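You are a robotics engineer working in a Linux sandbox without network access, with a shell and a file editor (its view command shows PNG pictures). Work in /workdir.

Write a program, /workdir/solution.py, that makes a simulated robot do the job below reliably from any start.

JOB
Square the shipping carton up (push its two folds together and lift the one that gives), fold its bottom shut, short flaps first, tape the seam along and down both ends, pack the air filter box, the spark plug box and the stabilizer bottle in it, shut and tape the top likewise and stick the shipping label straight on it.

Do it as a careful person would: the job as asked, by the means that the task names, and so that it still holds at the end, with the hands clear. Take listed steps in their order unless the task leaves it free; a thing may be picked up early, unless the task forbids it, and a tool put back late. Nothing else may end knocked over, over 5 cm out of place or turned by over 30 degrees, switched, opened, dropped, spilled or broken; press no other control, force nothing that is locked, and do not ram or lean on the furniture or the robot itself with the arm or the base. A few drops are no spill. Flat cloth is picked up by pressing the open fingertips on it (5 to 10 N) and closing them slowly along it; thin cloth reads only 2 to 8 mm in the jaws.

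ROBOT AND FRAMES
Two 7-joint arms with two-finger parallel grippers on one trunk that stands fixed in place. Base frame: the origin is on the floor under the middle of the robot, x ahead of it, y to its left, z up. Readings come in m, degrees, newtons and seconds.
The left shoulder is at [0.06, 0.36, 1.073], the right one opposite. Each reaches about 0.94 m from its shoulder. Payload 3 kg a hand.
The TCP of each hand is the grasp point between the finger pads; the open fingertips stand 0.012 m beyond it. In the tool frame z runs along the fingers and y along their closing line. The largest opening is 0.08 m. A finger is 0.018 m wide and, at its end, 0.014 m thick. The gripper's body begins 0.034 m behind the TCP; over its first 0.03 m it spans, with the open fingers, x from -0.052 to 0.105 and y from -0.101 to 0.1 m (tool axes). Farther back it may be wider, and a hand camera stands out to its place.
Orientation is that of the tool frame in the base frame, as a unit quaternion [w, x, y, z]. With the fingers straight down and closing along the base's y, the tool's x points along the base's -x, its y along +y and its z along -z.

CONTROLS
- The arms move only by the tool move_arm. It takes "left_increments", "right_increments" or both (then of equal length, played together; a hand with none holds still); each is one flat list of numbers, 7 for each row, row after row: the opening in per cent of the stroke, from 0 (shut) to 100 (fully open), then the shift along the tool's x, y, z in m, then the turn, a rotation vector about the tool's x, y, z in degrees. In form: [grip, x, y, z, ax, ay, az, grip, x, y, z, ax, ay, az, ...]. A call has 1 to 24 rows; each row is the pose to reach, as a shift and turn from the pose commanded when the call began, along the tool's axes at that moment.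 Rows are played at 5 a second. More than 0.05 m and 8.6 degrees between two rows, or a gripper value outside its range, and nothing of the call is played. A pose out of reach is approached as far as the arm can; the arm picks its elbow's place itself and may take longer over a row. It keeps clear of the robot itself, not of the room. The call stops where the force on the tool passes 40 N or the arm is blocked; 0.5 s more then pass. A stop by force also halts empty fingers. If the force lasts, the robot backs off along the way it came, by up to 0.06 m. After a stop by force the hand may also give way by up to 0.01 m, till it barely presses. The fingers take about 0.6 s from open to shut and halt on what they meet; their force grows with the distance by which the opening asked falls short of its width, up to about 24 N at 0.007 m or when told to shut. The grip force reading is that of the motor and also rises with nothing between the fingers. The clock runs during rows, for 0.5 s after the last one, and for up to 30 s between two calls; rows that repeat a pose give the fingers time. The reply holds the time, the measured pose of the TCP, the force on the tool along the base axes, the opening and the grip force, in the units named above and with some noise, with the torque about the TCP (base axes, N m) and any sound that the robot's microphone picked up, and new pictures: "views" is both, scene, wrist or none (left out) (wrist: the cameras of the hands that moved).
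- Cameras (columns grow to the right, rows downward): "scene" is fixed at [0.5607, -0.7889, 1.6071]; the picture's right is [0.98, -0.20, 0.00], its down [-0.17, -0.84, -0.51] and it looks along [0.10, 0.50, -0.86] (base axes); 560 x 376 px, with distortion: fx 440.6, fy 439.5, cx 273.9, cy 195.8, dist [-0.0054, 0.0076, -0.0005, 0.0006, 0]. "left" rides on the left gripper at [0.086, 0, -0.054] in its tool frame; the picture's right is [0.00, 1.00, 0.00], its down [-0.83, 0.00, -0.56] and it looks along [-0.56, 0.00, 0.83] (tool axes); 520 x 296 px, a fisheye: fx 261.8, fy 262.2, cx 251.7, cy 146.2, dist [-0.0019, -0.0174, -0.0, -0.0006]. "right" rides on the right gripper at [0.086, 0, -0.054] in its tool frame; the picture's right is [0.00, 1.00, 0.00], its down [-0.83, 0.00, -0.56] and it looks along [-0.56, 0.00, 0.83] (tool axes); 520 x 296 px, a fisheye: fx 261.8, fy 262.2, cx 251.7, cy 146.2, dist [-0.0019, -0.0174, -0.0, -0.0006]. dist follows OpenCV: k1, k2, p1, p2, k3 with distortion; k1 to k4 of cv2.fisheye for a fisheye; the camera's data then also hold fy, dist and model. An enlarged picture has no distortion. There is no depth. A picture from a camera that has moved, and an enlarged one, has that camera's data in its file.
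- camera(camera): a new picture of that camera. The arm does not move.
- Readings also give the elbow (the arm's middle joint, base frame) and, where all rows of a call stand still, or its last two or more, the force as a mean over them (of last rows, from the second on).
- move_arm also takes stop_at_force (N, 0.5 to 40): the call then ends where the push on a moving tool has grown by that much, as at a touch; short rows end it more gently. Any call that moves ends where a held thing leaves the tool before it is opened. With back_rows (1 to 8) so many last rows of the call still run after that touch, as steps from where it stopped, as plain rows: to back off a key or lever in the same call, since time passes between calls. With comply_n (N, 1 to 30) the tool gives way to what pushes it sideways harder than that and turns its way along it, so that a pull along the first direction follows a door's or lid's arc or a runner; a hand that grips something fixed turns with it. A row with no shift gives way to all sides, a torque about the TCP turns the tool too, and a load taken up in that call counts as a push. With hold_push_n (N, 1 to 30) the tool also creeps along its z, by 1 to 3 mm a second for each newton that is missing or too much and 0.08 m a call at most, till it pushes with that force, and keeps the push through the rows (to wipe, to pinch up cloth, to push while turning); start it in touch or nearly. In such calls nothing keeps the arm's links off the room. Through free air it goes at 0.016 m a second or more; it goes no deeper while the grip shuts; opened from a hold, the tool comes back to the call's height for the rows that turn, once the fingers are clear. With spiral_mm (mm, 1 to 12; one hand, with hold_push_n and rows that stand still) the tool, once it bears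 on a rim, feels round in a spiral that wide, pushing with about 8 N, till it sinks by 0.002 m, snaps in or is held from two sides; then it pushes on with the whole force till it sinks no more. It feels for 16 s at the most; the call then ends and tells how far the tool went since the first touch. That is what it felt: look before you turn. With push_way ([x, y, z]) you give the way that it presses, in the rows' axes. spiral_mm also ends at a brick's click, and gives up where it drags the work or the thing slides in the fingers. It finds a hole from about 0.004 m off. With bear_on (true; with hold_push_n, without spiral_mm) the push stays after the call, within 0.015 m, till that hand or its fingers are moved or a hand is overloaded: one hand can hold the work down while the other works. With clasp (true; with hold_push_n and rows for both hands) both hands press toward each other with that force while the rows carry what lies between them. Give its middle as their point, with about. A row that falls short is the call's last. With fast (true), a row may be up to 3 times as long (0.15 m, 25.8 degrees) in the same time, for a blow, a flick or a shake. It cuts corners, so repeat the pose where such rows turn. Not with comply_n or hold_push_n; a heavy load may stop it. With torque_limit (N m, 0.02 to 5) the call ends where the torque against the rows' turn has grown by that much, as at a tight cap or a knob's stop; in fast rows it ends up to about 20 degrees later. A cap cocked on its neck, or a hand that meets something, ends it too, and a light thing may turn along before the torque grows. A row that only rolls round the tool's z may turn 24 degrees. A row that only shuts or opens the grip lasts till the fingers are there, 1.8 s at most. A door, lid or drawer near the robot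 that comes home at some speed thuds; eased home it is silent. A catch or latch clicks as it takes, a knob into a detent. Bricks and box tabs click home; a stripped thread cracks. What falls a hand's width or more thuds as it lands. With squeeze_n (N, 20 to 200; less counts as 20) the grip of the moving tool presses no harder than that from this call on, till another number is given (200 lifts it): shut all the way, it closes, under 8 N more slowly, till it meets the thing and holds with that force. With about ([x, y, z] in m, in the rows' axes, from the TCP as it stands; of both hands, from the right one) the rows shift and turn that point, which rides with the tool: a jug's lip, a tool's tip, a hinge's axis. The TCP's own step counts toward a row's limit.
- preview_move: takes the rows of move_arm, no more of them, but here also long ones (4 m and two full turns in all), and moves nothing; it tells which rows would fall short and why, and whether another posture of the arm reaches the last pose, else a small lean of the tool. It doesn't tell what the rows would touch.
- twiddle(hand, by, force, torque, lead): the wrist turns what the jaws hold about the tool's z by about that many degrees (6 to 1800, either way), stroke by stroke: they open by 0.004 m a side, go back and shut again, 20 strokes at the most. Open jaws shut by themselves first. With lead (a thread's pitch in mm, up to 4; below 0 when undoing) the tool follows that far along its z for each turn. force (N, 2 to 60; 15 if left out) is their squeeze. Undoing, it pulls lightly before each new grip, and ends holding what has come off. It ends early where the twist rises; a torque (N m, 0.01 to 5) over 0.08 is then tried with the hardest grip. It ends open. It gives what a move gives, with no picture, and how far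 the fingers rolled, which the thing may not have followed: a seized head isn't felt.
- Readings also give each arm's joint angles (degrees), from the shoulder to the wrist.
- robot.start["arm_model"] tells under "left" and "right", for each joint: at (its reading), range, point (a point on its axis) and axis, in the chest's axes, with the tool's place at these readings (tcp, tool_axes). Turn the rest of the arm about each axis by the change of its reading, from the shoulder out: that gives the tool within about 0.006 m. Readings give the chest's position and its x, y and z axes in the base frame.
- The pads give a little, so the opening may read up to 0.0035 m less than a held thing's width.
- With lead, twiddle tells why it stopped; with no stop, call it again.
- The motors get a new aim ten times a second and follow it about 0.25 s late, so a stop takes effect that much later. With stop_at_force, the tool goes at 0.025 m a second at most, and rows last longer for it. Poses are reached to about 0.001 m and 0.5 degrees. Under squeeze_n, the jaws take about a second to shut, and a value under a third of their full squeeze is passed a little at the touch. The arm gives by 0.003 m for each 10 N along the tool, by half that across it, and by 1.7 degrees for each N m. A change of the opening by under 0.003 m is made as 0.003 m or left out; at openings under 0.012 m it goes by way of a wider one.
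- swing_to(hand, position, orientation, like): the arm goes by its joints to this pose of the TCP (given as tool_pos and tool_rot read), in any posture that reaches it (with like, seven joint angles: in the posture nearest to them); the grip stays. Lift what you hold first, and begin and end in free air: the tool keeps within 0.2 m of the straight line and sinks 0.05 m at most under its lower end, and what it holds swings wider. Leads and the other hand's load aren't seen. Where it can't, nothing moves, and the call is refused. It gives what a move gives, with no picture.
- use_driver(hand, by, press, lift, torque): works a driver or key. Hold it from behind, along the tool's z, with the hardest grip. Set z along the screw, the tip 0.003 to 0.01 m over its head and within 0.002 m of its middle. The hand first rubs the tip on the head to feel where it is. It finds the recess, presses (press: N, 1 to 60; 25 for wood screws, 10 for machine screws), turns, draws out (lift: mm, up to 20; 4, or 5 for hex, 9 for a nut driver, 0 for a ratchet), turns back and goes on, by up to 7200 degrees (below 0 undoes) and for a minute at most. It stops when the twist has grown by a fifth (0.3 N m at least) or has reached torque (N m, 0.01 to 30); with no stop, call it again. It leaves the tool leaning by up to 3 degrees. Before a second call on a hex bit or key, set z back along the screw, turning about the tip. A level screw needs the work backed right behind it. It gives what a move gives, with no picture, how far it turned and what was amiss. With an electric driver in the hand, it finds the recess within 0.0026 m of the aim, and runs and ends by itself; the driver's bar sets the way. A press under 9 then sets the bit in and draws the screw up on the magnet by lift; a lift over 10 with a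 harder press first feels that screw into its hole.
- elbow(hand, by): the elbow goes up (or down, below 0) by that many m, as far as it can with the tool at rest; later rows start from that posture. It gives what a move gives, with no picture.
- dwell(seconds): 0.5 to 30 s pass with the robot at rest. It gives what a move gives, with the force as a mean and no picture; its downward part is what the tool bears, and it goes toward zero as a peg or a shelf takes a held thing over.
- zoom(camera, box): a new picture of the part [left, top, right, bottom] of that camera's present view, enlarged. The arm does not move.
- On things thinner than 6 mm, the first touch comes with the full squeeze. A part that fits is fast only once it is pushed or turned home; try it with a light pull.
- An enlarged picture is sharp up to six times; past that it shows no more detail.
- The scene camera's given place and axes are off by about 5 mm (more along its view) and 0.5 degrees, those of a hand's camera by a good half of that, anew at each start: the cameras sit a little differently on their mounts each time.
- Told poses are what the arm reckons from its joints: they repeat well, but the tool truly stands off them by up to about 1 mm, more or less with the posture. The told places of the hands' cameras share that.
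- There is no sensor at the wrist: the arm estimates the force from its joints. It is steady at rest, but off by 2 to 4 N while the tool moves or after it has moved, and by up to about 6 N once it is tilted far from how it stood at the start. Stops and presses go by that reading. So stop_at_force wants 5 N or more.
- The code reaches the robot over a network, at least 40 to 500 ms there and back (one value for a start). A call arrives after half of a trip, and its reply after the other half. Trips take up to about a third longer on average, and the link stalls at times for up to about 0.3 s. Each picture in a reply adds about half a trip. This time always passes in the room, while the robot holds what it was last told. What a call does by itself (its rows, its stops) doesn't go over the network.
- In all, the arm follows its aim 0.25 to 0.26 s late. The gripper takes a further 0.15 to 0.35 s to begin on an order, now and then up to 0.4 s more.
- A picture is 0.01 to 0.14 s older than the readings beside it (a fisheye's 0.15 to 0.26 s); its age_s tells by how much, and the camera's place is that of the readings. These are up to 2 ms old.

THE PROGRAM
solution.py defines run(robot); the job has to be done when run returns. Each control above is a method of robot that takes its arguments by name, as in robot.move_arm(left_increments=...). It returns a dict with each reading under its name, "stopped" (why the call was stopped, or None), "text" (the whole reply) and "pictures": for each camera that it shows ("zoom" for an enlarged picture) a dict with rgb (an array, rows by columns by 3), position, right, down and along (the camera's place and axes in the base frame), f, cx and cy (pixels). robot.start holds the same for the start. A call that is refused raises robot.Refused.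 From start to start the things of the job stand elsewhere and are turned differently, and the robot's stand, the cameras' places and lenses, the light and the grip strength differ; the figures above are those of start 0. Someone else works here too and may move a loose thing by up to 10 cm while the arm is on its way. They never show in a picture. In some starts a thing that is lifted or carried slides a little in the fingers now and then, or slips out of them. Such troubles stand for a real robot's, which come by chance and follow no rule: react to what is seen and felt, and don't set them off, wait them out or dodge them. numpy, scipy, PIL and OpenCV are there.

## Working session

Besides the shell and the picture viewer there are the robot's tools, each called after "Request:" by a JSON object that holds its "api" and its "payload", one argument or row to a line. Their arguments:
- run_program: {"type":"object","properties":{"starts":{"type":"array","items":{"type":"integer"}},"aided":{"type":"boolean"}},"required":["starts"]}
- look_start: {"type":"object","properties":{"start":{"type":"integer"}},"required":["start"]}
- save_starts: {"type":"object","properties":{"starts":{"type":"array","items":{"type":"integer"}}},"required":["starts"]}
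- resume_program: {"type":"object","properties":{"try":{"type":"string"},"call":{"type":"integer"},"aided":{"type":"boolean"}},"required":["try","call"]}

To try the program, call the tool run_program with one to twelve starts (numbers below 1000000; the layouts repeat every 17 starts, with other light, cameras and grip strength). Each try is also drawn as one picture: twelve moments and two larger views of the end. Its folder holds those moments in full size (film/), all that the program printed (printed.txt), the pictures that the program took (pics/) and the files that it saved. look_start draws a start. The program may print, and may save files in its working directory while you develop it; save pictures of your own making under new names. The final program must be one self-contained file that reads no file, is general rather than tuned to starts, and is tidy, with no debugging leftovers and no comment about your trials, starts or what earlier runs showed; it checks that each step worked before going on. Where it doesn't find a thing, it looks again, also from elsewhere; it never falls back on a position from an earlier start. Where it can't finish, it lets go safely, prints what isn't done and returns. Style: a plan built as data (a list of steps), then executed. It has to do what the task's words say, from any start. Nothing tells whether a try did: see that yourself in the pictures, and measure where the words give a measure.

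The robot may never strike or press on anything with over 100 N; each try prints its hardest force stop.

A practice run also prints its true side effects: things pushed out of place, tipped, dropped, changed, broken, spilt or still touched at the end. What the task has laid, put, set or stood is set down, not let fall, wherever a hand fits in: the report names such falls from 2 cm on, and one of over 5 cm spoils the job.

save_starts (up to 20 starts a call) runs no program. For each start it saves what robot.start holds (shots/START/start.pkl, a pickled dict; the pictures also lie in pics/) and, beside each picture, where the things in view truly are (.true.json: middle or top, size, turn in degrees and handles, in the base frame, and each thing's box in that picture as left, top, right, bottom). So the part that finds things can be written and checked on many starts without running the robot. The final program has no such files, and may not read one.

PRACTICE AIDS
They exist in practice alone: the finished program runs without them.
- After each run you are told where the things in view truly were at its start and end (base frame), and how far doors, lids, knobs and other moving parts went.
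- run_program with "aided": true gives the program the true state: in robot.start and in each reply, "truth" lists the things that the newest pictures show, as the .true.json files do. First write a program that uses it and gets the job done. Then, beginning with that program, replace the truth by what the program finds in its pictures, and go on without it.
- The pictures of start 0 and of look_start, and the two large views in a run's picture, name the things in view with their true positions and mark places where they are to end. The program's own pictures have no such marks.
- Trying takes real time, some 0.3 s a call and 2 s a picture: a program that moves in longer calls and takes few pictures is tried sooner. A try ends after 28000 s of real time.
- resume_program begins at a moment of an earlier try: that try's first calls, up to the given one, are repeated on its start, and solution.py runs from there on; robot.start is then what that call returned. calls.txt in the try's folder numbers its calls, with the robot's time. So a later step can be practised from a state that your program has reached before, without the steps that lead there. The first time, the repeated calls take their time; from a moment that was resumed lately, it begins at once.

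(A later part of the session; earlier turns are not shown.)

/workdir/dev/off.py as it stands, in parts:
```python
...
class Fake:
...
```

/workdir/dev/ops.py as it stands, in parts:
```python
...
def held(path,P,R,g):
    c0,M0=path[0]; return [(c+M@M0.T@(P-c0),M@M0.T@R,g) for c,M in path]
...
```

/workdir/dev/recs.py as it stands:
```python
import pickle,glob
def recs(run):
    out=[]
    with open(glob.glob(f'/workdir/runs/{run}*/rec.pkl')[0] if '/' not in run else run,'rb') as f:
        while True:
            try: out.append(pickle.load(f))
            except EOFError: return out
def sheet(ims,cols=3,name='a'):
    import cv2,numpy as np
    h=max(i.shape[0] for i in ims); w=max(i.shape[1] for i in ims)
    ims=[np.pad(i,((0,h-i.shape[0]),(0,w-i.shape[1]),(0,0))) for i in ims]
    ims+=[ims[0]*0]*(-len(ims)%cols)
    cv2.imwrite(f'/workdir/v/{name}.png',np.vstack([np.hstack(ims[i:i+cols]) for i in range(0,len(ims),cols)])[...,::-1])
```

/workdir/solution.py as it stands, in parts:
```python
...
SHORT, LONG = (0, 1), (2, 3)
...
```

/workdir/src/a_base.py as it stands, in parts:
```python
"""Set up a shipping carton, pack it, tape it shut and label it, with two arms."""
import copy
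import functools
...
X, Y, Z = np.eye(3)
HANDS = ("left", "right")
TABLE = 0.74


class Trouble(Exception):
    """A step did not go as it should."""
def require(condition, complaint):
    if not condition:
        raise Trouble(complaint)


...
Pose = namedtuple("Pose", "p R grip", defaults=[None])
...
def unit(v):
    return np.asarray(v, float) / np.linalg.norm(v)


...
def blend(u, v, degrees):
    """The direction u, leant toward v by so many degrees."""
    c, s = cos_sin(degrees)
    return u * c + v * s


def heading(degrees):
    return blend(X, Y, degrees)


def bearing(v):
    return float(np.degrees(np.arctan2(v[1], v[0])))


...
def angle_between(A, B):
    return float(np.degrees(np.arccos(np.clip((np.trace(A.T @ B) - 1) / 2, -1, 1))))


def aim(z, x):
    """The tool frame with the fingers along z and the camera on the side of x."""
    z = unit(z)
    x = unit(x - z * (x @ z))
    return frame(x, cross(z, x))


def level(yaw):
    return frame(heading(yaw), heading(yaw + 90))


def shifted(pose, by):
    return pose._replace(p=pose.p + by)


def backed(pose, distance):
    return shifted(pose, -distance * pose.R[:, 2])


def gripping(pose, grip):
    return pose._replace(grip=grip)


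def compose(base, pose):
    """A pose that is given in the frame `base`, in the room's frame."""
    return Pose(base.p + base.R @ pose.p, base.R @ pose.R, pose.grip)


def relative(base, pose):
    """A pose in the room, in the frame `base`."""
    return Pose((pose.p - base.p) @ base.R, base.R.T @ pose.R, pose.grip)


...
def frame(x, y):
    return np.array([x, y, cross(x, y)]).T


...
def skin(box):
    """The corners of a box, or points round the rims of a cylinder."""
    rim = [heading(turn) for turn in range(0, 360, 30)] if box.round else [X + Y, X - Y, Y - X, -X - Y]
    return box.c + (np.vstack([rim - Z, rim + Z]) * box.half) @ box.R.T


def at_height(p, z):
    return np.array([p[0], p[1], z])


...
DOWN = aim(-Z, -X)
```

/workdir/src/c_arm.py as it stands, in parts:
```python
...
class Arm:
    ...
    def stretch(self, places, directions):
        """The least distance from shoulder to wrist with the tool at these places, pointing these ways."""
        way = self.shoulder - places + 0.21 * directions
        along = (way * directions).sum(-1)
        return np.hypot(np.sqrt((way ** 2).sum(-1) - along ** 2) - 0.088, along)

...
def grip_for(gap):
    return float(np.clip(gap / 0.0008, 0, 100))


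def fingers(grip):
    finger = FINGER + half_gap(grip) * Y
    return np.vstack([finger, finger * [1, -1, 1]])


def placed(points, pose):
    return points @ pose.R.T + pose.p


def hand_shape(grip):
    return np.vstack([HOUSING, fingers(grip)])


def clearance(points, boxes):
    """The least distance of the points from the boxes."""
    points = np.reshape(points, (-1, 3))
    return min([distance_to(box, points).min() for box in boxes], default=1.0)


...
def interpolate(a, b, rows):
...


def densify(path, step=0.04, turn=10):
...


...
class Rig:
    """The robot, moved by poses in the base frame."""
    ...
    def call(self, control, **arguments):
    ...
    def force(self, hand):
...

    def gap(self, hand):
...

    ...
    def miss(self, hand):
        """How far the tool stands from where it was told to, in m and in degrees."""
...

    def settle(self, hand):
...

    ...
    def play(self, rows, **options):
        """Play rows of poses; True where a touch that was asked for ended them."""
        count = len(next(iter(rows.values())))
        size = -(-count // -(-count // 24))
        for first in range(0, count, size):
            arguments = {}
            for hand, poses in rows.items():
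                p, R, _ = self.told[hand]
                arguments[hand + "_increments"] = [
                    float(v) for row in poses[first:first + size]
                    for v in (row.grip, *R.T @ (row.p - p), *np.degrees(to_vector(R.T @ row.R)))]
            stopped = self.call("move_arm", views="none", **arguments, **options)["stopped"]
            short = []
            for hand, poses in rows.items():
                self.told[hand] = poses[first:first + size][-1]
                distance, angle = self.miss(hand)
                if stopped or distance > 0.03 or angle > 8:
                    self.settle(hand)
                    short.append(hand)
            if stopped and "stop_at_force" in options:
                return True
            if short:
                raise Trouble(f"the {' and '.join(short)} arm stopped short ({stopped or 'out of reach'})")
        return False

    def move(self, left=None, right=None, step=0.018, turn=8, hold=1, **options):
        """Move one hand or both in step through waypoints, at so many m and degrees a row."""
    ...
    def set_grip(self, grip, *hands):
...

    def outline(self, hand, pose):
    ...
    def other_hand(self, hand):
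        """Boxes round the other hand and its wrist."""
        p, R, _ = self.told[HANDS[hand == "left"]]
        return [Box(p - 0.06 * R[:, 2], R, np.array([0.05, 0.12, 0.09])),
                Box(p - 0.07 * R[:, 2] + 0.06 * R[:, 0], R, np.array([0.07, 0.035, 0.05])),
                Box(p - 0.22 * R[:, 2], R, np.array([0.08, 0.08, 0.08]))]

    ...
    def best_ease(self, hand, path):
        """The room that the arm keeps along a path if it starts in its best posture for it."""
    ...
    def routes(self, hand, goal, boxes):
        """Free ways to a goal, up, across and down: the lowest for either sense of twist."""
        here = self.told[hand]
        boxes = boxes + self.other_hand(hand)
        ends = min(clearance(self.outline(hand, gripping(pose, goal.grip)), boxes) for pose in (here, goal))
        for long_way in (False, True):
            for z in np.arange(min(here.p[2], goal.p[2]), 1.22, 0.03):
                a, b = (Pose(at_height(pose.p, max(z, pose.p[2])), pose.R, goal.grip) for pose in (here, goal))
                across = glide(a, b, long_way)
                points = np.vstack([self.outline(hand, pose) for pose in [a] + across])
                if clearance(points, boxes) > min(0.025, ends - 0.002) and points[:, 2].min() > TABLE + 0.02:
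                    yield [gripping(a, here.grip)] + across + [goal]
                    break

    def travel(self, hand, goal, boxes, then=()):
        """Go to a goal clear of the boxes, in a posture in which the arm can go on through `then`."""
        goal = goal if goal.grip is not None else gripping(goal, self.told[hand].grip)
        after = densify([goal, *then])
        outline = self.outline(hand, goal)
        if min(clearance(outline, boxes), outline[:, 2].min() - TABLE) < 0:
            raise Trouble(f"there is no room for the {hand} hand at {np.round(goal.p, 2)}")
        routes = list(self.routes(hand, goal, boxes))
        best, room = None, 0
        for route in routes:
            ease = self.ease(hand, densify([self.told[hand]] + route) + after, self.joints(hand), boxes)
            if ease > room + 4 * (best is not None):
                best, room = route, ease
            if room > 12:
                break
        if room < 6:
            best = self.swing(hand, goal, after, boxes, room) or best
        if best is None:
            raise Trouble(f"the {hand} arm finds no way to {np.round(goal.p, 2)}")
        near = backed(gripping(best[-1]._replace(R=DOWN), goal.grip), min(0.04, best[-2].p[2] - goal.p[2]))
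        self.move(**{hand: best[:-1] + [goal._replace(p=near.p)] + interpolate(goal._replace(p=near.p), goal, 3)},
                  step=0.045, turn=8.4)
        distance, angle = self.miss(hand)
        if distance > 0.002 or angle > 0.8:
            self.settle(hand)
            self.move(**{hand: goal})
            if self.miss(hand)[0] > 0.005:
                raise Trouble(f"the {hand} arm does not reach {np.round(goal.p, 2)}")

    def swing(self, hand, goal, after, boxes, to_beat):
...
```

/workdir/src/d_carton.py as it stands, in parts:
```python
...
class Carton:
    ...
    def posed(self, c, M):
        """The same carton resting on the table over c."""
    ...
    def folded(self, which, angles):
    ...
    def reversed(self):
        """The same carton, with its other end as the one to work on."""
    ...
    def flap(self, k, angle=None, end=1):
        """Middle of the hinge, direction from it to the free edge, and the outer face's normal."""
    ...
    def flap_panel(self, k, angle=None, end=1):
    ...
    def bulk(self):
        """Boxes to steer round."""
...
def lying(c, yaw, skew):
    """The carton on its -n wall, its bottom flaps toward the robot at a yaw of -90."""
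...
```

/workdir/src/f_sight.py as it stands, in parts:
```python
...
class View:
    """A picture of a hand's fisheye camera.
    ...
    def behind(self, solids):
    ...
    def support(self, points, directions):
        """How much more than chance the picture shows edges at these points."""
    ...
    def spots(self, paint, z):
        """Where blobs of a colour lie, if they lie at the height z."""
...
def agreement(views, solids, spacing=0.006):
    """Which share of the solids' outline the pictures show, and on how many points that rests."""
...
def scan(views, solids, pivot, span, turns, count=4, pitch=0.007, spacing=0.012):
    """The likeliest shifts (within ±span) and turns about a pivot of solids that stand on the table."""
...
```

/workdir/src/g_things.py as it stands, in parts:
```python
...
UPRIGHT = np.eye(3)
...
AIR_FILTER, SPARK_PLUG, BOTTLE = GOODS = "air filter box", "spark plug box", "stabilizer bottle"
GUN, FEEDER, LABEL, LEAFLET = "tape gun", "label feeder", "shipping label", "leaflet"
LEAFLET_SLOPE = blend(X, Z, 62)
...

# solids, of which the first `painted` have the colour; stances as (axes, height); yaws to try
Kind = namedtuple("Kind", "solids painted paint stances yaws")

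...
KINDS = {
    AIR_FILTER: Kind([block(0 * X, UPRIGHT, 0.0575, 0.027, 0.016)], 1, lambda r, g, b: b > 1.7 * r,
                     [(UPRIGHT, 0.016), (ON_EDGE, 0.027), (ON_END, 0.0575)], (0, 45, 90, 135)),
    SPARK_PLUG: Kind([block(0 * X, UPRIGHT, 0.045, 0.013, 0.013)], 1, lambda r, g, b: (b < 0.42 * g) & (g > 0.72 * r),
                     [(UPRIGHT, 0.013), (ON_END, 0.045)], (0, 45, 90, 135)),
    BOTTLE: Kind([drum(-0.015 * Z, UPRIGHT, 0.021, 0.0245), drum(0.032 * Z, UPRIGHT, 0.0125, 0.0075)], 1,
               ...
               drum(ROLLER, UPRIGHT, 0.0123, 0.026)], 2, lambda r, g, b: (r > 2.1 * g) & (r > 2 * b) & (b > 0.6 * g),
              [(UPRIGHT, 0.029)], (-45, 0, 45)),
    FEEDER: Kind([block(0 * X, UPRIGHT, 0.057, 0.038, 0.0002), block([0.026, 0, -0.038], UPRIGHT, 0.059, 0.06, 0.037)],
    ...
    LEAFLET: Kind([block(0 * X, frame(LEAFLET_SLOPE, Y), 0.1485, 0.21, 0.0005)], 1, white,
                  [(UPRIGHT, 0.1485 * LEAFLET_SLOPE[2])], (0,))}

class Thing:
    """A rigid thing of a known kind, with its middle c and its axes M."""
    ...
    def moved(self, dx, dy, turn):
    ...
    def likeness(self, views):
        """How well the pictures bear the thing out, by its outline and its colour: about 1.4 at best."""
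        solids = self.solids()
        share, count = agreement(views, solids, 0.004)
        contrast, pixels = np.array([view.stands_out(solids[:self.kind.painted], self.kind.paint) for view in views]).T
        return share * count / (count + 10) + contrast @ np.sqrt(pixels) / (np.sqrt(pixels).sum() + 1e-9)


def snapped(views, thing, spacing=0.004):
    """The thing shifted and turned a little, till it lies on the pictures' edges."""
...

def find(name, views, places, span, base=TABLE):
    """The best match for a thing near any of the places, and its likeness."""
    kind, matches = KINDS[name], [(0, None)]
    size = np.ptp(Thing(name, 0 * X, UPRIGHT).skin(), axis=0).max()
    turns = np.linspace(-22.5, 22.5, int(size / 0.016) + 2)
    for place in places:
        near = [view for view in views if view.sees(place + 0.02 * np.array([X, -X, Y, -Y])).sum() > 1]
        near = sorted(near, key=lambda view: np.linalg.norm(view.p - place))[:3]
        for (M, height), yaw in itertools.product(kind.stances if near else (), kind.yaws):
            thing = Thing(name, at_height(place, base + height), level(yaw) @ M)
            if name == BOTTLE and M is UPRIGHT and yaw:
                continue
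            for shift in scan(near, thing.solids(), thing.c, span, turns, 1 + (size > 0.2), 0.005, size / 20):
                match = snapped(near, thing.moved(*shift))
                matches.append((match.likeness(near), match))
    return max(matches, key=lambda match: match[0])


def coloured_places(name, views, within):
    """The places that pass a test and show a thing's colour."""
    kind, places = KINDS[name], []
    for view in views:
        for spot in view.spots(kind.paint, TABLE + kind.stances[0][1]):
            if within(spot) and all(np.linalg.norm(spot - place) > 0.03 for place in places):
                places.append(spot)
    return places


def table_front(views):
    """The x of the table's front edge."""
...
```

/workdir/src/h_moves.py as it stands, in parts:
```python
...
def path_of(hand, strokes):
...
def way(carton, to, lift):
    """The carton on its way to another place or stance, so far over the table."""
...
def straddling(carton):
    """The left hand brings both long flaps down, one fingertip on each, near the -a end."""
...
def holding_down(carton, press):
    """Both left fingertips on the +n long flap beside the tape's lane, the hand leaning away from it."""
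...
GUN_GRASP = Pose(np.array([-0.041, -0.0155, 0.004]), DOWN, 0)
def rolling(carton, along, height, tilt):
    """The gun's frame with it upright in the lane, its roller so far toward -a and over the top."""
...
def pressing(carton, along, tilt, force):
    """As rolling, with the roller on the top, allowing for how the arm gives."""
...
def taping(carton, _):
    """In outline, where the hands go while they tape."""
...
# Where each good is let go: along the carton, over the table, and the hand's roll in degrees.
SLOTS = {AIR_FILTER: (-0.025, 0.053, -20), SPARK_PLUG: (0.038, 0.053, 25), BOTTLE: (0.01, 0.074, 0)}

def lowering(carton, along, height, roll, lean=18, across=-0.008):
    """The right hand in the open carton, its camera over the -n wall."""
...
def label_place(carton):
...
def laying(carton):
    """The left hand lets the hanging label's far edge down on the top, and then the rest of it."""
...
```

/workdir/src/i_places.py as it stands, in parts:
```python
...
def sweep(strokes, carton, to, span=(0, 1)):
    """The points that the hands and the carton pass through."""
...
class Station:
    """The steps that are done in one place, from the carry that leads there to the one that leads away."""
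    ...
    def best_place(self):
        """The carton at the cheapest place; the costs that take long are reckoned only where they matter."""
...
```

```bash
cd /workdir; python3 - <<'EOF'
def sub(f,a,b):
    s=open(f).read(); assert s.count(a)==1,(f,a,s.count(a)); open(f,'w').write(s.replace(a,b))
sub('src/g_things.py','''# solids, of which the first `painted` have the colour; stances as (axes, height); yaws to try
Kind = namedtuple("Kind", "solids painted paint stances yaws")''','''# solids, of which the first `painted` have the colour; stances as (axes, height); yaws to try;
# how far the thing's middle may lie from a spot of its colour
Kind = namedtuple("Kind", "solids painted paint stances yaws span", defaults=[0.03])''')
sub('src/g_things.py','''[(UPRIGHT, 0.029)], (-45, 0, 45)),''','''[(UPRIGHT, 0.029)], (-45, 0, 45), 0.11),''')
sub('src/g_things.py','''[(UPRIGHT, 0.1485 * LEAFLET_SLOPE[2])], (0,))}''','''[(UPRIGHT, 0.1485 * LEAFLET_SLOPE[2])], (0,), (0.12, 0.2))}''')
sub('src/g_things.py','def find(name, views, places, span, base=TABLE):','def find(name, views, places, base=TABLE):')
sub('src/g_things.py','thing.c, span, turns,','thing.c, kind.span, turns,')
sub('src/g_things.py','''def coloured_places(name, views, within):
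    """The places that pass a test and show a thing's colour."""
    kind, places = KINDS[name], []
    for view in views:
        for spot in view.spots(kind.paint, TABLE + kind.stances[0][1]):
            if within(spot) and all(np.linalg.norm(spot - place) > 0.03 for place in places):
                places.append(spot)
    return places
''','''def coloured_places(name, views, base=TABLE):
    """The places within the arms' reach that show a thing's colour."""
    kind, places = KINDS[name], []
    for view in views:
        for spot in view.spots(kind.paint, base + kind.stances[0][1]):
            if 0.5 < spot[0] < 1 and -0.9 < spot[1] < 0.35 and all(np.linalg.norm(spot - place) > 0.03 for place in places):
                places.append(spot)
    return places
''')
open('src/g_things.py','a').write('''

def flap_angle(views, carton, k):
    """The angle at which the pictures show a flap."""
    solids, scores = carton.solids(), {}
    for angle in range(-75, 103, 3):
        solids[4 + k] = carton.flap_panel(k, angle)
        scores[angle] = (sum(view.support(*view.outline(solids, 0.008, [4 + k])[2:]).sum() for view in views)
                         - 0.03 * min(abs(angle - carton.flaps[k]), 50))
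    return max(scores, key=scores.get)


def fitted_carton(views, carton):
    """The carton as the pictures show it, if it is nearly as given, and how well they bear it out."""
    def varied(v):
        changed = carton.moved(*v[:3]).changed(skew=carton.skew + v[3], flaps=carton.flaps + v[4:])
        return changed.posed(changed.c, changed.M)

    upright = carton.u[2] > 0.9
    for flap_spread in (6, 4) if upright else (0.01,):
        carton = varied(fit(views, lambda v: varied(v).solids(), np.zeros(8), [0.01, 0.01, 5, 4] + [flap_spread] * 4))
        if flap_spread == 6:
            for k in range(4):
                carton = carton.folded([k], flap_angle(views, carton, k))
    share, count = agreement(views, carton.solids())
    return share * count / (count + 20), carton


def find_carton(views, guesses, span, turn):
    """The best match for the carton, in one of the guessed states and within a span and a turn of it."""
    matches = [fitted_carton(views, guess.moved(*shift)) for guess in guesses
               for shift in scan(views, guess.solids(), guess.c, span, np.arange(-turn, turn + 1, 2.5), 2)]
    return max(matches, key=lambda match: match[0])
''')
# slower descent, crossing over the low things
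sub('src/c_arm.py','''points[:, 2].min() > TABLE + 0.02:''','''points[:, 2].min() > floor:''')
sub('src/c_arm.py','''        for long_way in (False, True):
            for z in''','''        floor = TABLE + (0.085 if np.linalg.norm((goal.p - here.p)[:2]) > 0.05 else 0.01)
        for long_way in (False, True):
            for z in''')
sub('src/c_arm.py','''        near = backed(gripping(best[-1]._replace(R=DOWN), goal.grip), min(0.04, best[-2].p[2] - goal.p[2]))
        self.move(**{hand: best[:-1] + [goal._replace(p=near.p)] + interpolate(goal._replace(p=near.p), goal, 3)},
                  step=0.045, turn=8.4)
''','''        near = shifted(goal, min(0.14, best[-2].p[2] - goal.p[2]) * Z)
        self.move(**{hand: best[:-1] + densify([near, goal], 0.02)}, step=0.045, turn=8.4)
''')
sub('src/c_arm.py','''        if min(clearance(outline, boxes), outline[:, 2].min() - TABLE) < 0:
            raise Trouble(f"there is no room for the {hand} hand at {np.round(goal.p, 2)}")
''','''        require(min(clearance(outline, boxes), outline[:, 2].min() - TABLE) > 0,
                f"there is no room for the {hand} hand at {np.round(goal.p, 2)}")
''')
sub('src/c_arm.py','''        if best is None:
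            raise Trouble(f"the {hand} arm finds no way to {np.round(goal.p, 2)}")
''','''        require(best, f"the {hand} arm finds no way to {np.round(goal.p, 2)}")
''')
sub('src/c_arm.py','''            if self.miss(hand)[0] > 0.005:
                raise Trouble(f"the {hand} arm does not reach {np.round(goal.p, 2)}")
''','''            require(self.miss(hand)[0] < 0.005, f"the {hand} arm does not reach {np.round(goal.p, 2)}")
''')
sub('src/c_arm.py','''            if short:
                raise Trouble(f"the {' and '.join(short)} arm stopped short ({stopped or 'out of reach'})")
''','''            require(not short, f"the {' and '.join(short)} arm stopped short ({stopped or 'out of reach'})")
''')
sub('src/c_arm.py','self.told[HANDS[hand == "left"]]','self.told[OTHER[hand]]')
sub('src/a_base.py','''HANDS = ("left", "right")
''','''HANDS = ("left", "right")
OTHER = dict(zip(HANDS, HANDS[::-1]))
''')
EOF
cat > src/j_bench.py <<'EOF'


# ---------------------------------------------------------------- keeping track of the table

PARKED = {"left": Pose(np.array([0.42, 0.42, 1.08]), DOWN, 100), "right": Pose(np.array([0.42, -0.62, 1.08]), DOWN, 100)}
# x, y, z and twist of the stops from which each hand's camera surveys the table
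SURVEY = {"right": [(0.53, -0.33, 1.08, 0), (0.64, -0.15, 1.02, -70), (0.68, -0.52, 1.02, 70), (0.62, -0.56, 1.0, 0)],
          "left": [(0.56, -0.22, 1.03, 15), (0.66, -0.06, 1.02, -80), (0.64, 0.06, 1.0, 0)]}
SURE_OF_THING, SURE_OF_CARTON = 0.7, 0.45


def looking(target, towards, distance, dip):
    """The hand whose camera looks at a target from so far, toward a bearing and down by an angle."""
    R = aim(blend(heading(towards), -Z, dip + 34), -heading(towards))
    return Pose(target - distance * blend(heading(towards), -Z, dip) - R @ [0.086, 0, -0.054], R, 100)


class Bench:
    """What is known of the table, kept up to date with the hands' cameras."""

    def __init__(self, rig):
        self.rig = rig
        self.mounts = {hand: np.zeros(6) for hand in HANDS}
        self.carton, self.front = None, None
        self.things, self.packed = {}, {}

    def solids(self, *without):
        return [solid for name, thing in self.things.items() if name not in without for solid in thing.solids()]

    def obstacles(self, *without):
        return self.solids(*without) + (self.carton.bulk() if self.carton else [])

    def park(self, hand):
        if np.linalg.norm(self.rig.told[hand].p - PARKED[hand].p) > 0.01:
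            self.rig.travel(hand, PARKED[hand], self.obstacles())

    def go(self, hand, pose, then=()):
        """Take one hand to a pose, after parking the other one if that is in its way."""
        points = [self.rig.outline(hand, stage) for stage in densify([pose, *then])]
        beyond = (pose.p[1] - self.rig.told[OTHER[hand]].p[1]) * (1 if hand == "right" else -1)
        if beyond > -0.15 or clearance(np.vstack(points), self.rig.other_hand(hand)) < 0.04:
            self.park(OTHER[hand])
        self.rig.travel(hand, pose, self.obstacles(), then)

    def view(self, hand, pose=None):
        if pose:
            self.go(hand, pose)
        picture = self.rig.call("camera", camera=hand)["pictures"][hand]
        return View(picture, gripping(self.rig.pose(hand), grip_for(self.rig.gap(hand))), self.mounts[hand],
                    self.rig.other_hand(hand))

    def survey(self):
        """Find the flat carton, the table's edge and the other things, and how the cameras sit on the hands."""
        self.carton, self.things = None, {}
        offset = np.random.default_rng(int(self.rig.reading["clock"])).uniform(-0.03, 0.03, 3) * [1, 1, 0]
        views = []
        for hand, stops in SURVEY.items():
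            self.park(OTHER[hand])
            views += [self.view(hand, Pose(np.array(stop[:3]) + offset, level(stop[3]) @ DOWN, 100)) for stop in stops]
        _, flat = find_carton(views, [lying(SHARED + [0.04, -0.07, 0], -90, 2)], (0.16, 0.22), 50)

        def model(v):
            self.mounts["left"][:], self.mounts["right"][:] = v[3:9], v[9:]
            return flat.moved(*v[:3]).solids()

        best = fit(views, model, np.zeros(15), [0.02, 0.02, 5] + ([0.003] * 3 + [0.0055] * 3) * 2,
                   reaches=(9, 7, 5, 3, 2, 2), noise=4)
        shares = [agreement([view], model(best)) for view in views]
        require(all(share > 0.35 for share, count in shares if count > 60), "the flat carton is not clearly seen")
        self.carton = flat.moved(*best[:3]).changed(skew=2)
        self.front = table_front([view.behind(self.carton.solids()) for view in views])
        likeness, leaflet = find(LEAFLET, views, [np.array([1.05, -0.3, TABLE + 0.04])])
        if likeness > SURE_OF_THING:
            self.things[LEAFLET] = leaflet
        for name in (FEEDER, GUN, *GOODS):
            self.seek(name, views)

    def confirm(self, name, views):
        """Whether the pictures show a thing about where it is thought to be; its place is then corrected."""
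        views = [view.behind(self.obstacles(name)) for view in views]
        match = snapped(views, self.things[name])
        if match.likeness(views) > SURE_OF_THING:
            self.things[name] = match
        return self.things[name] is match

    def locate(self, name, views):
        """Whether the pictures show a thing anywhere on the table."""
        if name in self.things and self.confirm(name, views):
            return True
        views = [view.behind(self.obstacles(name)) for view in views]
        likeness, match = find(name, views, coloured_places(name, views))
        if likeness > SURE_OF_THING:
            self.things[name] = match
        return likeness > SURE_OF_THING

    def seek(self, name, views=()):
        """Find a thing in the given pictures, or else look for it: where it was, and then all over the table."""
        if views and self.locate(name, views):
            return
        last = self.things[name].c if name in self.things else at_height(SHARED, TABLE)
        targets = [np.array([x, y, TABLE]) for x in (0.62, 0.82) for y in (-0.7, -0.48, -0.26, -0.04, 0.18)]
        for target in sorted([last] + targets, key=lambda target: np.linalg.norm(target - last)):
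            hand = HANDS[int(target[1] < -0.1)]
            pose = looking(at_height(target, TABLE), bearing(target - self.rig.arms[hand].shoulder), 0.4, 54)
            while clearance(self.rig.outline(hand, pose), self.obstacles()) < 0.03:
                pose = shifted(pose, 0.03 * Z)
            if self.locate(name, [self.view(hand, pose)]):
                return
        raise Trouble(f"the {name} is not to be seen")

    def look(self, *guesses):
        """Find the carton, which should be in one of the guessed states, from both sides; gives the pictures."""
        self.carton, before = guesses[0], self.carton
        for attempt, (aside, distance) in enumerate(((60, 0.48), (35, 0.55), (80, 0.5))):
            for hand, towards in zip(HANDS, (-aside, aside)):
                self.rig.travel(hand, looking(guesses[0].c, towards, distance, 44), self.obstacles() + before.bulk())
            views = [self.view(hand).behind(self.solids()) for hand in HANDS]
            share, carton = fitted_carton(views, guesses[0])
            if share < SURE_OF_CARTON + 0.1:
                share, carton = max((share, carton), find_carton(views, guesses, 0.13, 45), key=lambda match: match[0])
            if share > SURE_OF_CARTON:
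                self.carton = carton
                return views
        raise Trouble("the carton is not clearly seen")
EOF
cat > src/k_job.py <<'EOF'


# ---------------------------------------------------------------- taking hold of things

# The hand's pose in the frame of the thing, with the opening to come with; the width between the jaws; the lean.
Grasp = namedtuple("Grasp", "pose width lean")
PACKING_LEAN = 16


def grasps(thing):
    """The ways to take a good from above, the best first."""
    body, top = thing.solids()[0], thing.skin()[:, 2].max()
    flat = [k for k in range(3) if abs(body.R[2, k]) < 0.5]
    if body.round and flat == [0, 1]:
        lines = [(heading(turn), 0.025, top - 0.004, 0) for turn in range(0, 180, 20)]
    else:
        lines = [(body.R[:, k], 2 * body.half[j], top - 0.012 if body.round else top + 0.002, body.half[k] - 0.018)
                 for k, j in (flat, flat[::-1]) if body.half[j] < 0.035 and not (body.round and j == 2)]
    ways = itertools.product((0, 0.9, -0.9), (PACKING_LEAN, 0, -16, 32), (0.024, 0.012), lines, (1, -1))
    return [Grasp(relative(thing.pose, Pose(at_height(body.c, z) + share * slack * line,
                                            aim(-blend(Z, -sign * line, lean), sign * line), grip_for(width + spare))),
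                  width, lean + 100 * share)
            for share, lean, spare, (line, width, z, slack), sign in ways if slack > 0 or not share]


# ---------------------------------------------------------------- the job

class Packer:
    """Carries out the steps of the plan."""

    def __init__(self, robot):
        self.rig = Rig(robot)
        self.bench = Bench(self.rig)
        self.places, self.sweeps, self.held = {}, {}, {}

    def survey(self, _):
        self.bench.survey()

    def arrange(self, _):
        """Choose a place for each step with the carton, and move the goods out of the way."""
        steps = [step for step in PLAN if step.strokes]
        carton = self.bench.carton
        for i, step in enumerate(steps):
            if step.strokes is carrying:
                last = next((j for j in range(i + 1, len(steps)) if steps[j].strokes is carrying), len(steps))
                self.places[step] = Station(self.bench, carton, steps[i:last + 1]).best_place()
            to = self.outcome(step, carton)
            if not any(earlier.action is Packer.pack for earlier in steps[:i]):
                self.sweeps[step] = sweep(step.strokes(carton, to), carton, to)
            carton = to
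        self.make_room(np.vstack(list(self.sweeps.values())), 0.018)

    def outcome(self, step, carton):
        """How the carton should be after a step."""
        return carton.posed(self.places[step].c, self.places[step].M) if step in self.places else step.after(carton)

    # ---- loose things

    def fits(self, hand, thing, grasp, *ignored):
        """Whether a hand has the room and the reach for a grasp."""
        pose = compose(thing.pose, grasp.pose)
        points = placed(hand_shape(pose.grip), pose)
        return (self.rig.arms[hand].stretch(pose.p, pose.R[:, 2]) < STRETCH - 0.005 and points[:, 2].min() > TABLE + 0.004
                and clearance(np.vstack([points, points + 0.04 * Z]), self.bench.solids(thing.name, *ignored)) > 0.004
                and clearance(points, self.bench.carton.bulk() * ("carton" not in ignored)) > 0.006
                and self.rig.best_ease(hand, [shifted(pose, 0.07 * Z), pose]) > 9)

    def packing_grasp(self, thing, *ignored):
        return next((grasp for grasp in grasps(thing)
                     if grasp.lean == PACKING_LEAN and self.fits("right", thing, grasp, *ignored)), None)

    def relay(self, name, keep_clear, must_suit=False):
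        """A hand, a grasp and a free place to move a good to, if there are any."""
        thing, front = self.bench.things[name], self.bench.front
        ways = list(itertools.islice(((hand, grasp) for grasp in grasps(thing) for hand in HANDS
                                      if self.fits(hand, thing, grasp)), 6))
        shoulder = self.rig.arms["right"].shoulder
        places = [thing.moved(x - thing.c[0], y - thing.c[1], turn)
                  for x in np.arange(front + 0.03, 0.89, 0.025) for y in np.arange(-0.5, 0.23, 0.025)
                  for turn in (0, 45, -45, 90, -90)] * bool(ways)
        places.sort(key=lambda place: np.linalg.norm(place.c - thing.c) + angle_between(place.M, thing.M) / 900
                    + 4 * max(np.linalg.norm((place.c - shoulder)[:2]) - 0.76, 0))
        others = self.bench.solids(name)
        for place in places:
            points = np.vstack([rim(solid) for solid in place.solids()])
            if (points[:, 0].min() > front + 0.01 and clearance(points, others) > 0.035
                    and clearance(keep_clear, place.solids()) > 0.025
                    and (not must_suit or self.packing_grasp(place))):
                for hand, grasp in ways:
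                    if self.fits(hand, place, grasp):
                        return hand, grasp, place
        return None

    def move_good(self, name, keep_clear, must_suit=False):
        """Move a good to a free place; or, if it is hemmed in, its nearest neighbour first."""
        things = self.bench.things
        for good in sorted(things.keys() & GOODS, key=lambda good: np.linalg.norm(things[good].c - things[name].c)):
            if way_out := self.relay(good, keep_clear, must_suit and good == name):
                hand, grasp, place = way_out
                self.take(hand, good, grasp)
                self.put(hand, shifted(compose(place.pose, grasp.pose), 0.0005 * Z))
                self.bench.seek(good, [self.bench.view(hand)])
                return
            keep_clear = np.vstack([keep_clear, [things[name].c + 0.09 * heading(turn) for turn in range(0, 360, 20)]])
        raise Trouble(f"the {name} cannot be moved")

    def make_room(self, points, margin):
        """Move the goods that lie near the points; True if there were any."""
        things, moves = self.bench.things, 0
        while near := [name for name in GOODS if name in things and clearance(points, things[name].solids()) < margin]:
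            require(moves < 6, f"the {near[0]} stays in the way")
            self.move_good(near[0], np.vstack([points, *self.sweeps.values()]))
            moves += 1
        return moves > 0

    def take(self, hand, name, grasp, lift=0.06):
        rig, bench = self.rig, self.bench
        planned = compose(bench.things[name].pose, grasp.pose)
        bench.go(hand, shifted(planned, 0.07 * Z), [planned])
        views = [bench.view(hand)]
        if not bench.confirm(name, views):
            bench.seek(name, views)
            raise Trouble(f"the {name} was not where it had been")
        pose = compose(bench.things[name].pose, grasp.pose)
        rig.move(**{hand: [shifted(pose, 0.06 * Z), shifted(pose, 0.025 * Z)]}, hold=0)
        require(not rig.move(**{hand: pose}, step=0.005, stop_at_force=9), f"the hand met something at the {name}")
        rig.set_grip(0, hand)
        require(abs(rig.gap(hand) + 0.0015 - grasp.width) < 0.005, f"the {name} is not between the jaws")
        thing = bench.things.pop(name)
        self.held[hand] = thing, grasp
        rig.load[hand] = (thing.skin() - pose.p) @ pose.R
        rig.move(**{hand: shifted(rig.told[hand], lift * Z)}, step=0.012)

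    def put(self, hand, pose, above=0.03, rise=0.07):
        """Set down what a hand holds, with the hand at a pose and opening to that pose's grip."""
        rig, shut = self.rig, gripping(pose, 0)
        if above:
            self.bench.go(hand, shifted(shut, above * Z), [shut])
            rig.move(**{hand: shifted(shut, 0.018 * Z)}, hold=0)
        rig.move(**{hand: shut}, step=0.005, stop_at_force=6)
        rig.set_grip(pose.grip, hand)
        self.drop_from_mind(hand)
        rig.move(**{hand: shifted(rig.told[hand], rise * Z)}, hold=2)

    def drop_from_mind(self, hand):
        """Note that a hand no longer holds its thing, which is thought to be where it was let go."""
        thing, grasp = self.held.pop(hand)
        self.rig.load[hand] = np.zeros((0, 3))
        there = compose(self.rig.told[hand], relative(grasp.pose, Pose(0 * X, UPRIGHT)))
        turn = bearing((there.R @ thing.M.T)[:, 0])
        self.bench.things[thing.name] = thing.moved(*(there.p - thing.c)[:2], turn)

    def pack(self, step):
        bench, name = self.bench, step.subject
        if name not in bench.packed:
            for _ in range(3):
                if grasp := self.packing_grasp(bench.things[name]):
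                    break
                self.move_good(name, np.vstack(list(self.sweeps.values())), True)
            require(grasp, f"the {name} cannot be taken up")
            self.take("right", name, grasp)
            pose = lowering(bench.carton, *SLOTS[name], *((PACKING_LEAN, -0.004) if name == BOTTLE else ()))
            self.put("right", gripping(pose, grip_for(grasp.width + 0.014)), 0.18, 0.18)
            bench.packed[name] = bench.things.pop(name)
        bench.view("right")

    # ---- the carton

    def play(self, strokes):
        rig, lift = self.rig, dict.fromkeys(HANDS, 0.0)
        for stroke in strokes:
            paths = {hand: [shifted(pose, lift[hand] * Z) for pose in path] for hand, path in zip(HANDS, stroke) if path}
            guard = dict(stop_at_force=stroke.limit) if stroke.limit else {}
            require(not rig.move(**paths, step=stroke.step, turn=stroke.turn, hold=stroke.hold, **guard), "the flaps jam")
            for hand in paths if stroke.gauge else ():
                lift[hand] = np.clip(placed(fingers(60), rig.pose(hand))[:, 2].min() - TABLE, -0.002, 0.002)

    def perform(self, strokes):
        """Take the hands to where some strokes begin, and play them."""
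        paths = {hand: path_of(hand, strokes) for hand in HANDS if path_of(hand, strokes)}
        for hand, path in paths.items():
            if len(paths) == 1:
                self.bench.go(hand, path[0], path)
            else:
                self.rig.travel(hand, path[0], self.bench.obstacles(), path)
        self.play(strokes[1:])

    def handle(self, step):
        """Carry the carton, or work on it where it stands."""
        bench = self.bench
        if not step.done(bench.carton, self.outcome(step, bench.carton)):
            carton, to = bench.carton, self.outcome(step, bench.carton)
            strokes = step.strokes(carton, to)
            self.make_room(sweep(strokes, carton, to), 0.006)
            self.guesses = to, carton
            self.perform(strokes)
            bench.look(to, carton)
            require(step.done(bench.carton, to), "the carton is not as it should be")

    # ---- taping

    def feel(self, pose, way, force, most):
        """Move the right hand on from a pose in small steps till it pushes so hard; gives the shift."""
        rig, gone = self.rig, 0.0
        rig.move(right=pose, step=0.006, hold=3)
        idle = rig.force("right")
        while (push := (idle - rig.force("right")) @ way) < force:
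            require(gone < most, "the tape gun does not meet the carton")
            gone += 0.003 if push < 1.5 else 0.0015
            rig.move(right=shifted(pose, gone * way), hold=3)
        return gone

    def run_tape(self, carton, grasp):
        """With the gun in the right hand: up the far wall, along the seam, down the near wall, and cut."""
        rig = self.rig

        def gun(along, height, tilt):
            return compose(rolling(carton, along, height, tilt), grasp)

        self.perform(straddling(carton))
        carton = self.bench.carton = carton.folded(LONG, 90)
        rig.travel("right", gun(-0.14, 0.03, -10), self.bench.obstacles(), path_of("right", taping(carton, carton)))
        rig.move(right=gun(-0.14, -0.045, -10))
        wall = -0.131 + self.feel(gun(-0.131, -0.045, -10), -carton.a, 5, 0.025)
        rig.move(right=[gun(*at, -10) for at in ((wall, -0.022), (wall, -0.01), (wall + 0.003, 0), (wall + 0.009, 0.005),
                                                 (-0.1, 0.007), (-0.08, 0.006), (0, 0.006))], step=0.004)
        over, straddle = holding_down(carton, -0.02), rig.told["left"]
        rig.move(left=[shifted(straddle, 0.03 * Z), gripping(shifted(straddle, 0.04 * Z + 0.07 * carton.n), 100),
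                       shifted(over, 0.04 * Z + 0.06 * carton.n), over])
        rig.move(left=holding_down(carton, 0.014), step=0.005)
        rig.move(right=[compose(pressing(carton, *at), grasp) for at in ((0.06, -10, 8), (0.1, -15, 7), (0.107, -15, 6))]
                 + [gun(0.118, 0.01, -25), gun(0.129, 0.006, -45), gun(0.131, -0.014, -60)], step=0.006, turn=3)
        wall = 0.133 - self.feel(gun(0.133, -0.028, -60), carton.a, 4.5, 0.02)
        rig.heard = ""
        rig.move(right=gun(wall, -0.052, -60), step=0.004)
        for tilt in (-48, -42, -38, -34):
            rig.move(right=gun(wall, -0.052, tilt), step=0.004, turn=3, hold=2)
            if "snap" in rig.heard:
                break
        rig.move(right=[gun(0.15, -0.04, -45), gun(0.15, 0.05, -45)])
        rig.move(left=[over, shifted(over, 0.06 * Z + 0.06 * carton.n)])

    def slide_gun(self, to):
        """Pull or push the gun over the table by the end of its handle."""
        grasp = Grasp(Pose(GUN_GRASP.p - 0.085 * X, aim(-blend(Z, -X, 20), -X), 70), 0.022, 20)
        self.take("right", GUN, grasp, 0)
        pose = compose(to.pose, grasp.pose)
        self.rig.move(right=gripping(pose, 0), step=0.01, turn=3)
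        self.put("right", pose, 0)

    def tape(self, step):
        bench, arm = self.bench, self.rig.arms["right"]
        grasp = Grasp(gripping(GUN_GRASP, 70), 0.022, 0)
        home = near = bench.things[GUN]
        while arm.stretch(compose(near.pose, grasp.pose).p, -Z) > STRETCH - 0.01:
            near = near.moved(*0.01 * unit((arm.shoulder - near.c)[:2]), 0)
        if near is not home:
            self.slide_gun(near)
        self.take("right", GUN, grasp)
        self.run_tape(bench.carton, GUN_GRASP)
        self.put("right", shifted(compose(near.pose, grasp.pose), 0.001 * Z), 0.04)
        if near is not home:
            self.slide_gun(home)
        bench.look(bench.carton.folded(range(4), 90))
        bench.carton = step.after(bench.carton)

    # ---- the label

    def label(self, _):
        rig, bench = self.rig, self.bench
        bench.seek(FEEDER)
        feeder, carton = bench.things[FEEDER], bench.carton
        ahead = feeder.M[:, 0]
        pinch = Pose(feeder.c - 0.049 * ahead + 0.009 * Z, aim(blend(ahead, -Z, 32), -feeder.M[:, 1]), 40)
        bench.go("left", shifted(pinch, -0.05 * ahead), [pinch])
        bench.view("left")
        rig.move(left=pinch, step=0.008)
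        rig.set_grip(0, "left")
        rig.move(left=[shifted(rig.told["left"], up * Z - back * ahead) for up, back in ((0.05, 0.025), (0.1, 0.1))], step=0.007)
        rig.load["left"] = np.array([[x, 0, 0.11] for x in (-0.04, 0.04)])
        bench.view("left")
        path = laying(carton)
        bench.go("left", path[0], path)
        rig.move(left=path, step=0.005, turn=3, hold=4)
        bench.view("right")
        rig.load["left"] = np.zeros((0, 3))
        loose = gripping(shifted(path[-1], 0.003 * blend(Z, carton.a, 46)), 10)
        rig.move(left=loose, hold=5)
        rig.move(left=shifted(loose, -0.04 * blend(carton.a, -Z, 20)), step=0.005)
        bench.look(carton)
        press = [Pose(label_place(carton) + along * carton.a + (0.0123 + up) * Z, level(carton.yaw) @ DOWN, 25)
                 for along in (0, 0.038, -0.038) for up in (0.012, -0.003, -0.003, 0.012)]
        bench.go("right", shifted(press[0], 0.01 * Z), press)
        rig.move(right=press, step=0.005)
        bench.look(carton)

    def withdraw(self, _):
        for hand in HANDS:
            self.bench.park(hand)

    def recover(self):
        """Get the hands clear after trouble, and look at the table again."""
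        rig, bench = self.rig, self.bench
        for hand in HANDS:
            rig.settle(hand)
            pose = rig.told[hand]
            if hand in self.held and rig.gap(hand) < self.held[hand][1].width - 0.008:
                self.drop_from_mind(hand)
            if hand not in self.held and pose.p[2] < TABLE + 0.29:
                pose = gripping(pose, max(pose.grip, grip_for(rig.gap(hand) + 0.02)))
                rig.move(**{hand: pose}, hold=4)
                rig.move(**{hand: [backed(pose, 0.04), shifted(backed(pose, 0.04), 0.04 * Z)]}, step=0.01)
        for hand, (thing, grasp) in list(self.held.items()):
            rig.move(**{hand: shifted(rig.told[hand], 0.08 * Z)}, step=0.01)
            self.put(hand, shifted(compose(thing.pose, grasp.pose), 0.001 * Z))
        if bench.carton:
            bench.look(bench.carton, *getattr(self, "guesses", ()))


# ---------------------------------------------------------------- the plan

# For the steps with the carton: their strokes, the carton after them, and the test that they are done.
Step = namedtuple("Step", "goal action strokes after done subject", defaults=[None] * 4)
LYING, ACROSS, ALONG, TOPPLED = frame(-Y, Z), level(-90), level(0), frame(-Z, -Y)


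def carry(goal, stance):
    return Step(goal, Packer.handle, carrying, lambda carton: carton.posed(carton.c, stance),
                lambda carton, to: np.linalg.norm(carton.c - to.c) < 0.012 and angle_between(carton.M, to.M) < 4)


def fold(goal, strokes, which, angle, least, most):
    return Step(goal, Packer.handle, strokes, lambda carton: carton.folded(which, angle),
                lambda carton, _: all(least <= carton.flaps[k] <= most for k in which))


def closing(end):
    return [fold(f"fold the short {end} flaps in", creasing_short, SHORT, 88, 83, 110),
            carry(f"turn the carton to fold the long {end} flaps", ALONG),
            fold(f"fold the long {end} flaps over them", creasing_long, LONG, 45, 30, 100),
            Step(f"tape the {end} seam", Packer.tape, taping,
                 lambda carton: carton.folded(range(4), 90).reversed() if end == "bottom" else carton.folded(range(4), 90))]


PLAN = [
    Step("look the table over", Packer.survey),
    Step("clear a place to work", Packer.arrange),
    carry("lay the flat carton straight", LYING),
    Step("square the carton up", Packer.handle, squaring, squared, lambda carton, _: abs(carton.skew - 90) < 8),
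    carry("stand it bottom up", ACROSS),
    *closing("bottom"),
    carry("tip it on one end", TOPPLED),
    carry("stand it on its bottom", ACROSS),
    fold("spread the short top flaps", spreading_short, SHORT, -43, -90, -25),
    carry("turn the carton for packing", ALONG),
    fold("spread the long top flaps", spreading_long, LONG, -47, -90, -36),
    *(Step(f"pack the {name}", Packer.pack, packing, lambda carton: carton, subject=name) for name in GOODS),
    fold("raise the long top flaps", raising_long, LONG, -15, -28, 8),
    carry("turn the carton to fold the short top flaps", ACROSS),
    *closing("top"),
    Step("stick the label on", Packer.label, labelling, lambda carton: carton),
    Step("take the hands away", Packer.withdraw)]
ATTEMPTS = 4


def run(robot):
    packer = Packer(robot)
    for i, step in enumerate(PLAN):
        for attempt in range(ATTEMPTS):
            try:
                if attempt:
                    packer.recover()
                step.action(packer, step)
                break
            except Trouble as trouble:
                print(f"Trouble with '{step.goal}': {trouble}")
        else:
            with contextlib.suppress(Trouble):
                packer.recover()
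            print("Not done:", "; ".join(step.goal for step in PLAN[i:]))
            return
        packer.sweeps.pop(step, None) if len(packer.sweeps) > 1 else None
    print("Done.")
EOF
sed -i 's/^import copy$/import contextlib\nimport copy/' src/a_base.py
sed -i 's/BOTTLE: (0.01, 0.074, 0)}/BOTTLE: (0.01, 0.0795, 0)}/' src/h_moves.py
cat > dev/planlib.py <<'EOF'
exec(open('/workdir/dev/per.py').read())
L=pickle.load(open('/workdir/dev/layouts.pkl','rb'))
def fake_packer(n):
    P=Packer(Fake(14)); b=P.bench; b.front=L[n]['front']; b.things={k:Thing(k,*v) for k,v in L[n].items() if k in KINDS}; b.carton=lying(*L[n]['flat'],2)
    P.log=[]
    def take(hand,name,grasp,lift=0): t=b.things.pop(name); P.held[hand]=t,grasp; P.log.append(f'{hand[0]}:{name[:3]}({t.c[0]*100:.0f},{t.c[1]*100:.0f})l{grasp.lean:.0f}')
    def put(hand,pose,*a): P.rig.told[hand]=pose; n=P.held[hand][0].name; P.drop_from_mind(hand); c=b.things[n].c; P.log[-1]+=f'>({c[0]*100:.0f},{c[1]*100:.0f})'
    P.take,P.put=take,put; b.seek=lambda *a:None; b.view=lambda *a:None
    return P
EOF
cat > /tmp/t.py <<'EOF'
exec(open('/workdir/dev/planlib.py').read())
for n in map(int,sys.argv[1:]):
    t0=time.time(); P=fake_packer(n)
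    try:
        P.arrange(None); P.log.append('|')
        for s in PLAN[2:]:
            if s.action is Packer.pack: P.pack(s)
            elif s.strokes and s.action is Packer.handle or s.action is Packer.tape: P.bench.carton=P.outcome(s,P.bench.carton)
            if len(P.sweeps)>1: P.sweeps.pop(s,None)
    except Trouble as e: P.log.append(str(e))
    print(n,f'{time.time()-t0:.0f}s',*P.log,flush=True)
EOF
python3 /tmp/t.py 0 1 2 3 4 5 6 7 8 & python3 /tmp/t.py 9 10 11 12 13 14 15 16; wait
```

```text
9 16s r:air(69,-7)l16>(63,18) l:sta(67,5)l16>(73,15) | l:air(63,18)l16>(63,8) r:air(63,8)l16>(67,-19) l:sta(73,15)l16>(66,10) l:sta(66,10)l16>(66,10) l:sta(66,10)l16>(66,10) the spark plug box cannot be taken up
0 21s l:air(61,-7)l0>(58,5) r:spa(82,-21)l-74>(83,-30) | r:air(58,5)l16>(62,-26) l:sta(68,9)l16>(68,8) l:sta(68,8)l16>(68,8) l:sta(68,8)l16>(68,8) the spark plug box cannot be taken up
10 8s l:spa(74,-2)l16>(58,10) l:sta(67,9)l16>(66,15) | l:sta(66,15)l16>(66,13) l:sta(66,13)l16>(66,13) l:sta(66,13)l16>(66,13) the air filter box cannot be taken up
1 9s l:air(65,8)l16>(61,15) r:spa(76,1)l32>(86,-7) | r:air(61,15)l16>(63,-22) l:sta(73,12)l16>(68,8) l:sta(68,8)l16>(68,8) l:sta(68,8)l16>(68,8) the spark plug box cannot be taken up
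11 14s l:air(62,-0)l16>(63,15) l:sta(73,10)l16>(73,15) r:spa(73,1)l16>(76,3) | l:air(63,15)l32>(63,13) r:air(63,13)l16>(67,-18) l:sta(73,15)l16>(63,13) l:sta(63,13)l16>(63,13) l:sta(63,13)l16>(63,13) the spark plug box cannot be taken up
12 6s l:air(64,2)l16>(63,13) r:spa(74,1)l-58>(71,5) | r:air(63,13)l16>(63,-22) r:spa(71,5)l16>(70,-22) l:sta(81,17)l16>(68,8) r:sta(68,8)l16>(67,-21)
2 15s l:spa(74,-2)l0>(63,13) l:sta(62,-6)l16>(78,18) | l:air(67,21)l16>(66,3) r:air(66,3)l16>(63,-22) r:spa(63,13)l16>(70,-22) l:sta(78,18)l16>(68,8) r:sta(68,8)l16>(67,-21)
3 7s l:air(67,9)l16>(63,15) | r:air(63,15)l16>(67,-18) l:spa(76,6)l16>(71,5) r:spa(71,5)l16>(74,-18) l:sta(78,20)l16>(66,10) r:sta(66,10)l16>(71,-17)
13 9s l:air(64,9)l16>(83,23) | l:air(83,23)l16>(66,8) r:air(66,8)l16>(63,-22) l:spa(74,16)l16>(68,8) r:spa(68,8)l16>(70,-22) r:sta(60,20)l16>(67,-21)
14 6s l:air(62,10)l16>(61,18) | r:air(61,18)l16>(63,-22) r:spa(74,5)l16>(70,-22) l:sta(83,15)l16>(68,8) r:sta(68,8)l16>(67,-21)
4 15s l:air(69,-13)l16>(61,15) l:sta(63,-3)l16>(73,15) | r:air(61,15)l16>(62,-24) r:spa(71,6)l16>(69,-24) l:sta(73,15)l16>(66,10) r:sta(66,10)l16>(66,-23)
15 11s r:air(64,-8)l16>(61,13) l:sta(62,-0)l16>(58,23) | r:air(61,13)l16>(62,-27) l:spa(76,9)l16>(68,8) r:spa(68,8)l16>(69,-27) r:sta(58,23)l16>(66,-26)
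16 7s l:air(63,8)l16>(63,13) l:spa(63,-3)l16>(73,5) | r:air(63,13)l16>(63,-22) r:spa(73,5)l16>(70,-22) l:sta(76,16)l16>(68,8) r:sta(68,8)l16>(67,-21)
5 14s l:spa(61,-16)l16>(58,23) | l:air(60,7)l32>(58,8) r:air(58,8)l16>(63,-23) r:spa(58,23)l16>(70,-23) l:sta(75,15)l16>(66,10) r:sta(66,10)l16>(67,-22)
6 6s | l:air(64,19)l16>(61,15) r:air(61,15)l16>(63,-22) l:spa(74,7)l16>(71,3) r:spa(71,3)l16>(70,-22) l:sta(75,22)l16>(63,13) r:sta(63,13)l16>(67,-21)
7 11s l:air(68,-5)l16>(61,18) r:spa(72,-13)l16>(76,3) l:sta(65,9)l16>(73,13) | r:air(61,18)l16>(63,-22) l:sta(73,13)l16>(63,13) l:spa(76,3)l106>(71,5) r:spa(71,5)l16>(70,-22) r:sta(63,13)l16>(67,-21)
8 8s l:spa(69,1)l16>(63,15) | l:air(79,14)l16>(71,5) r:air(71,5)l16>(67,-18) r:spa(63,15)l16>(74,-18) l:sta(89,20)l32>(68,8) r:sta(68,8)l16>(71,-17)
```

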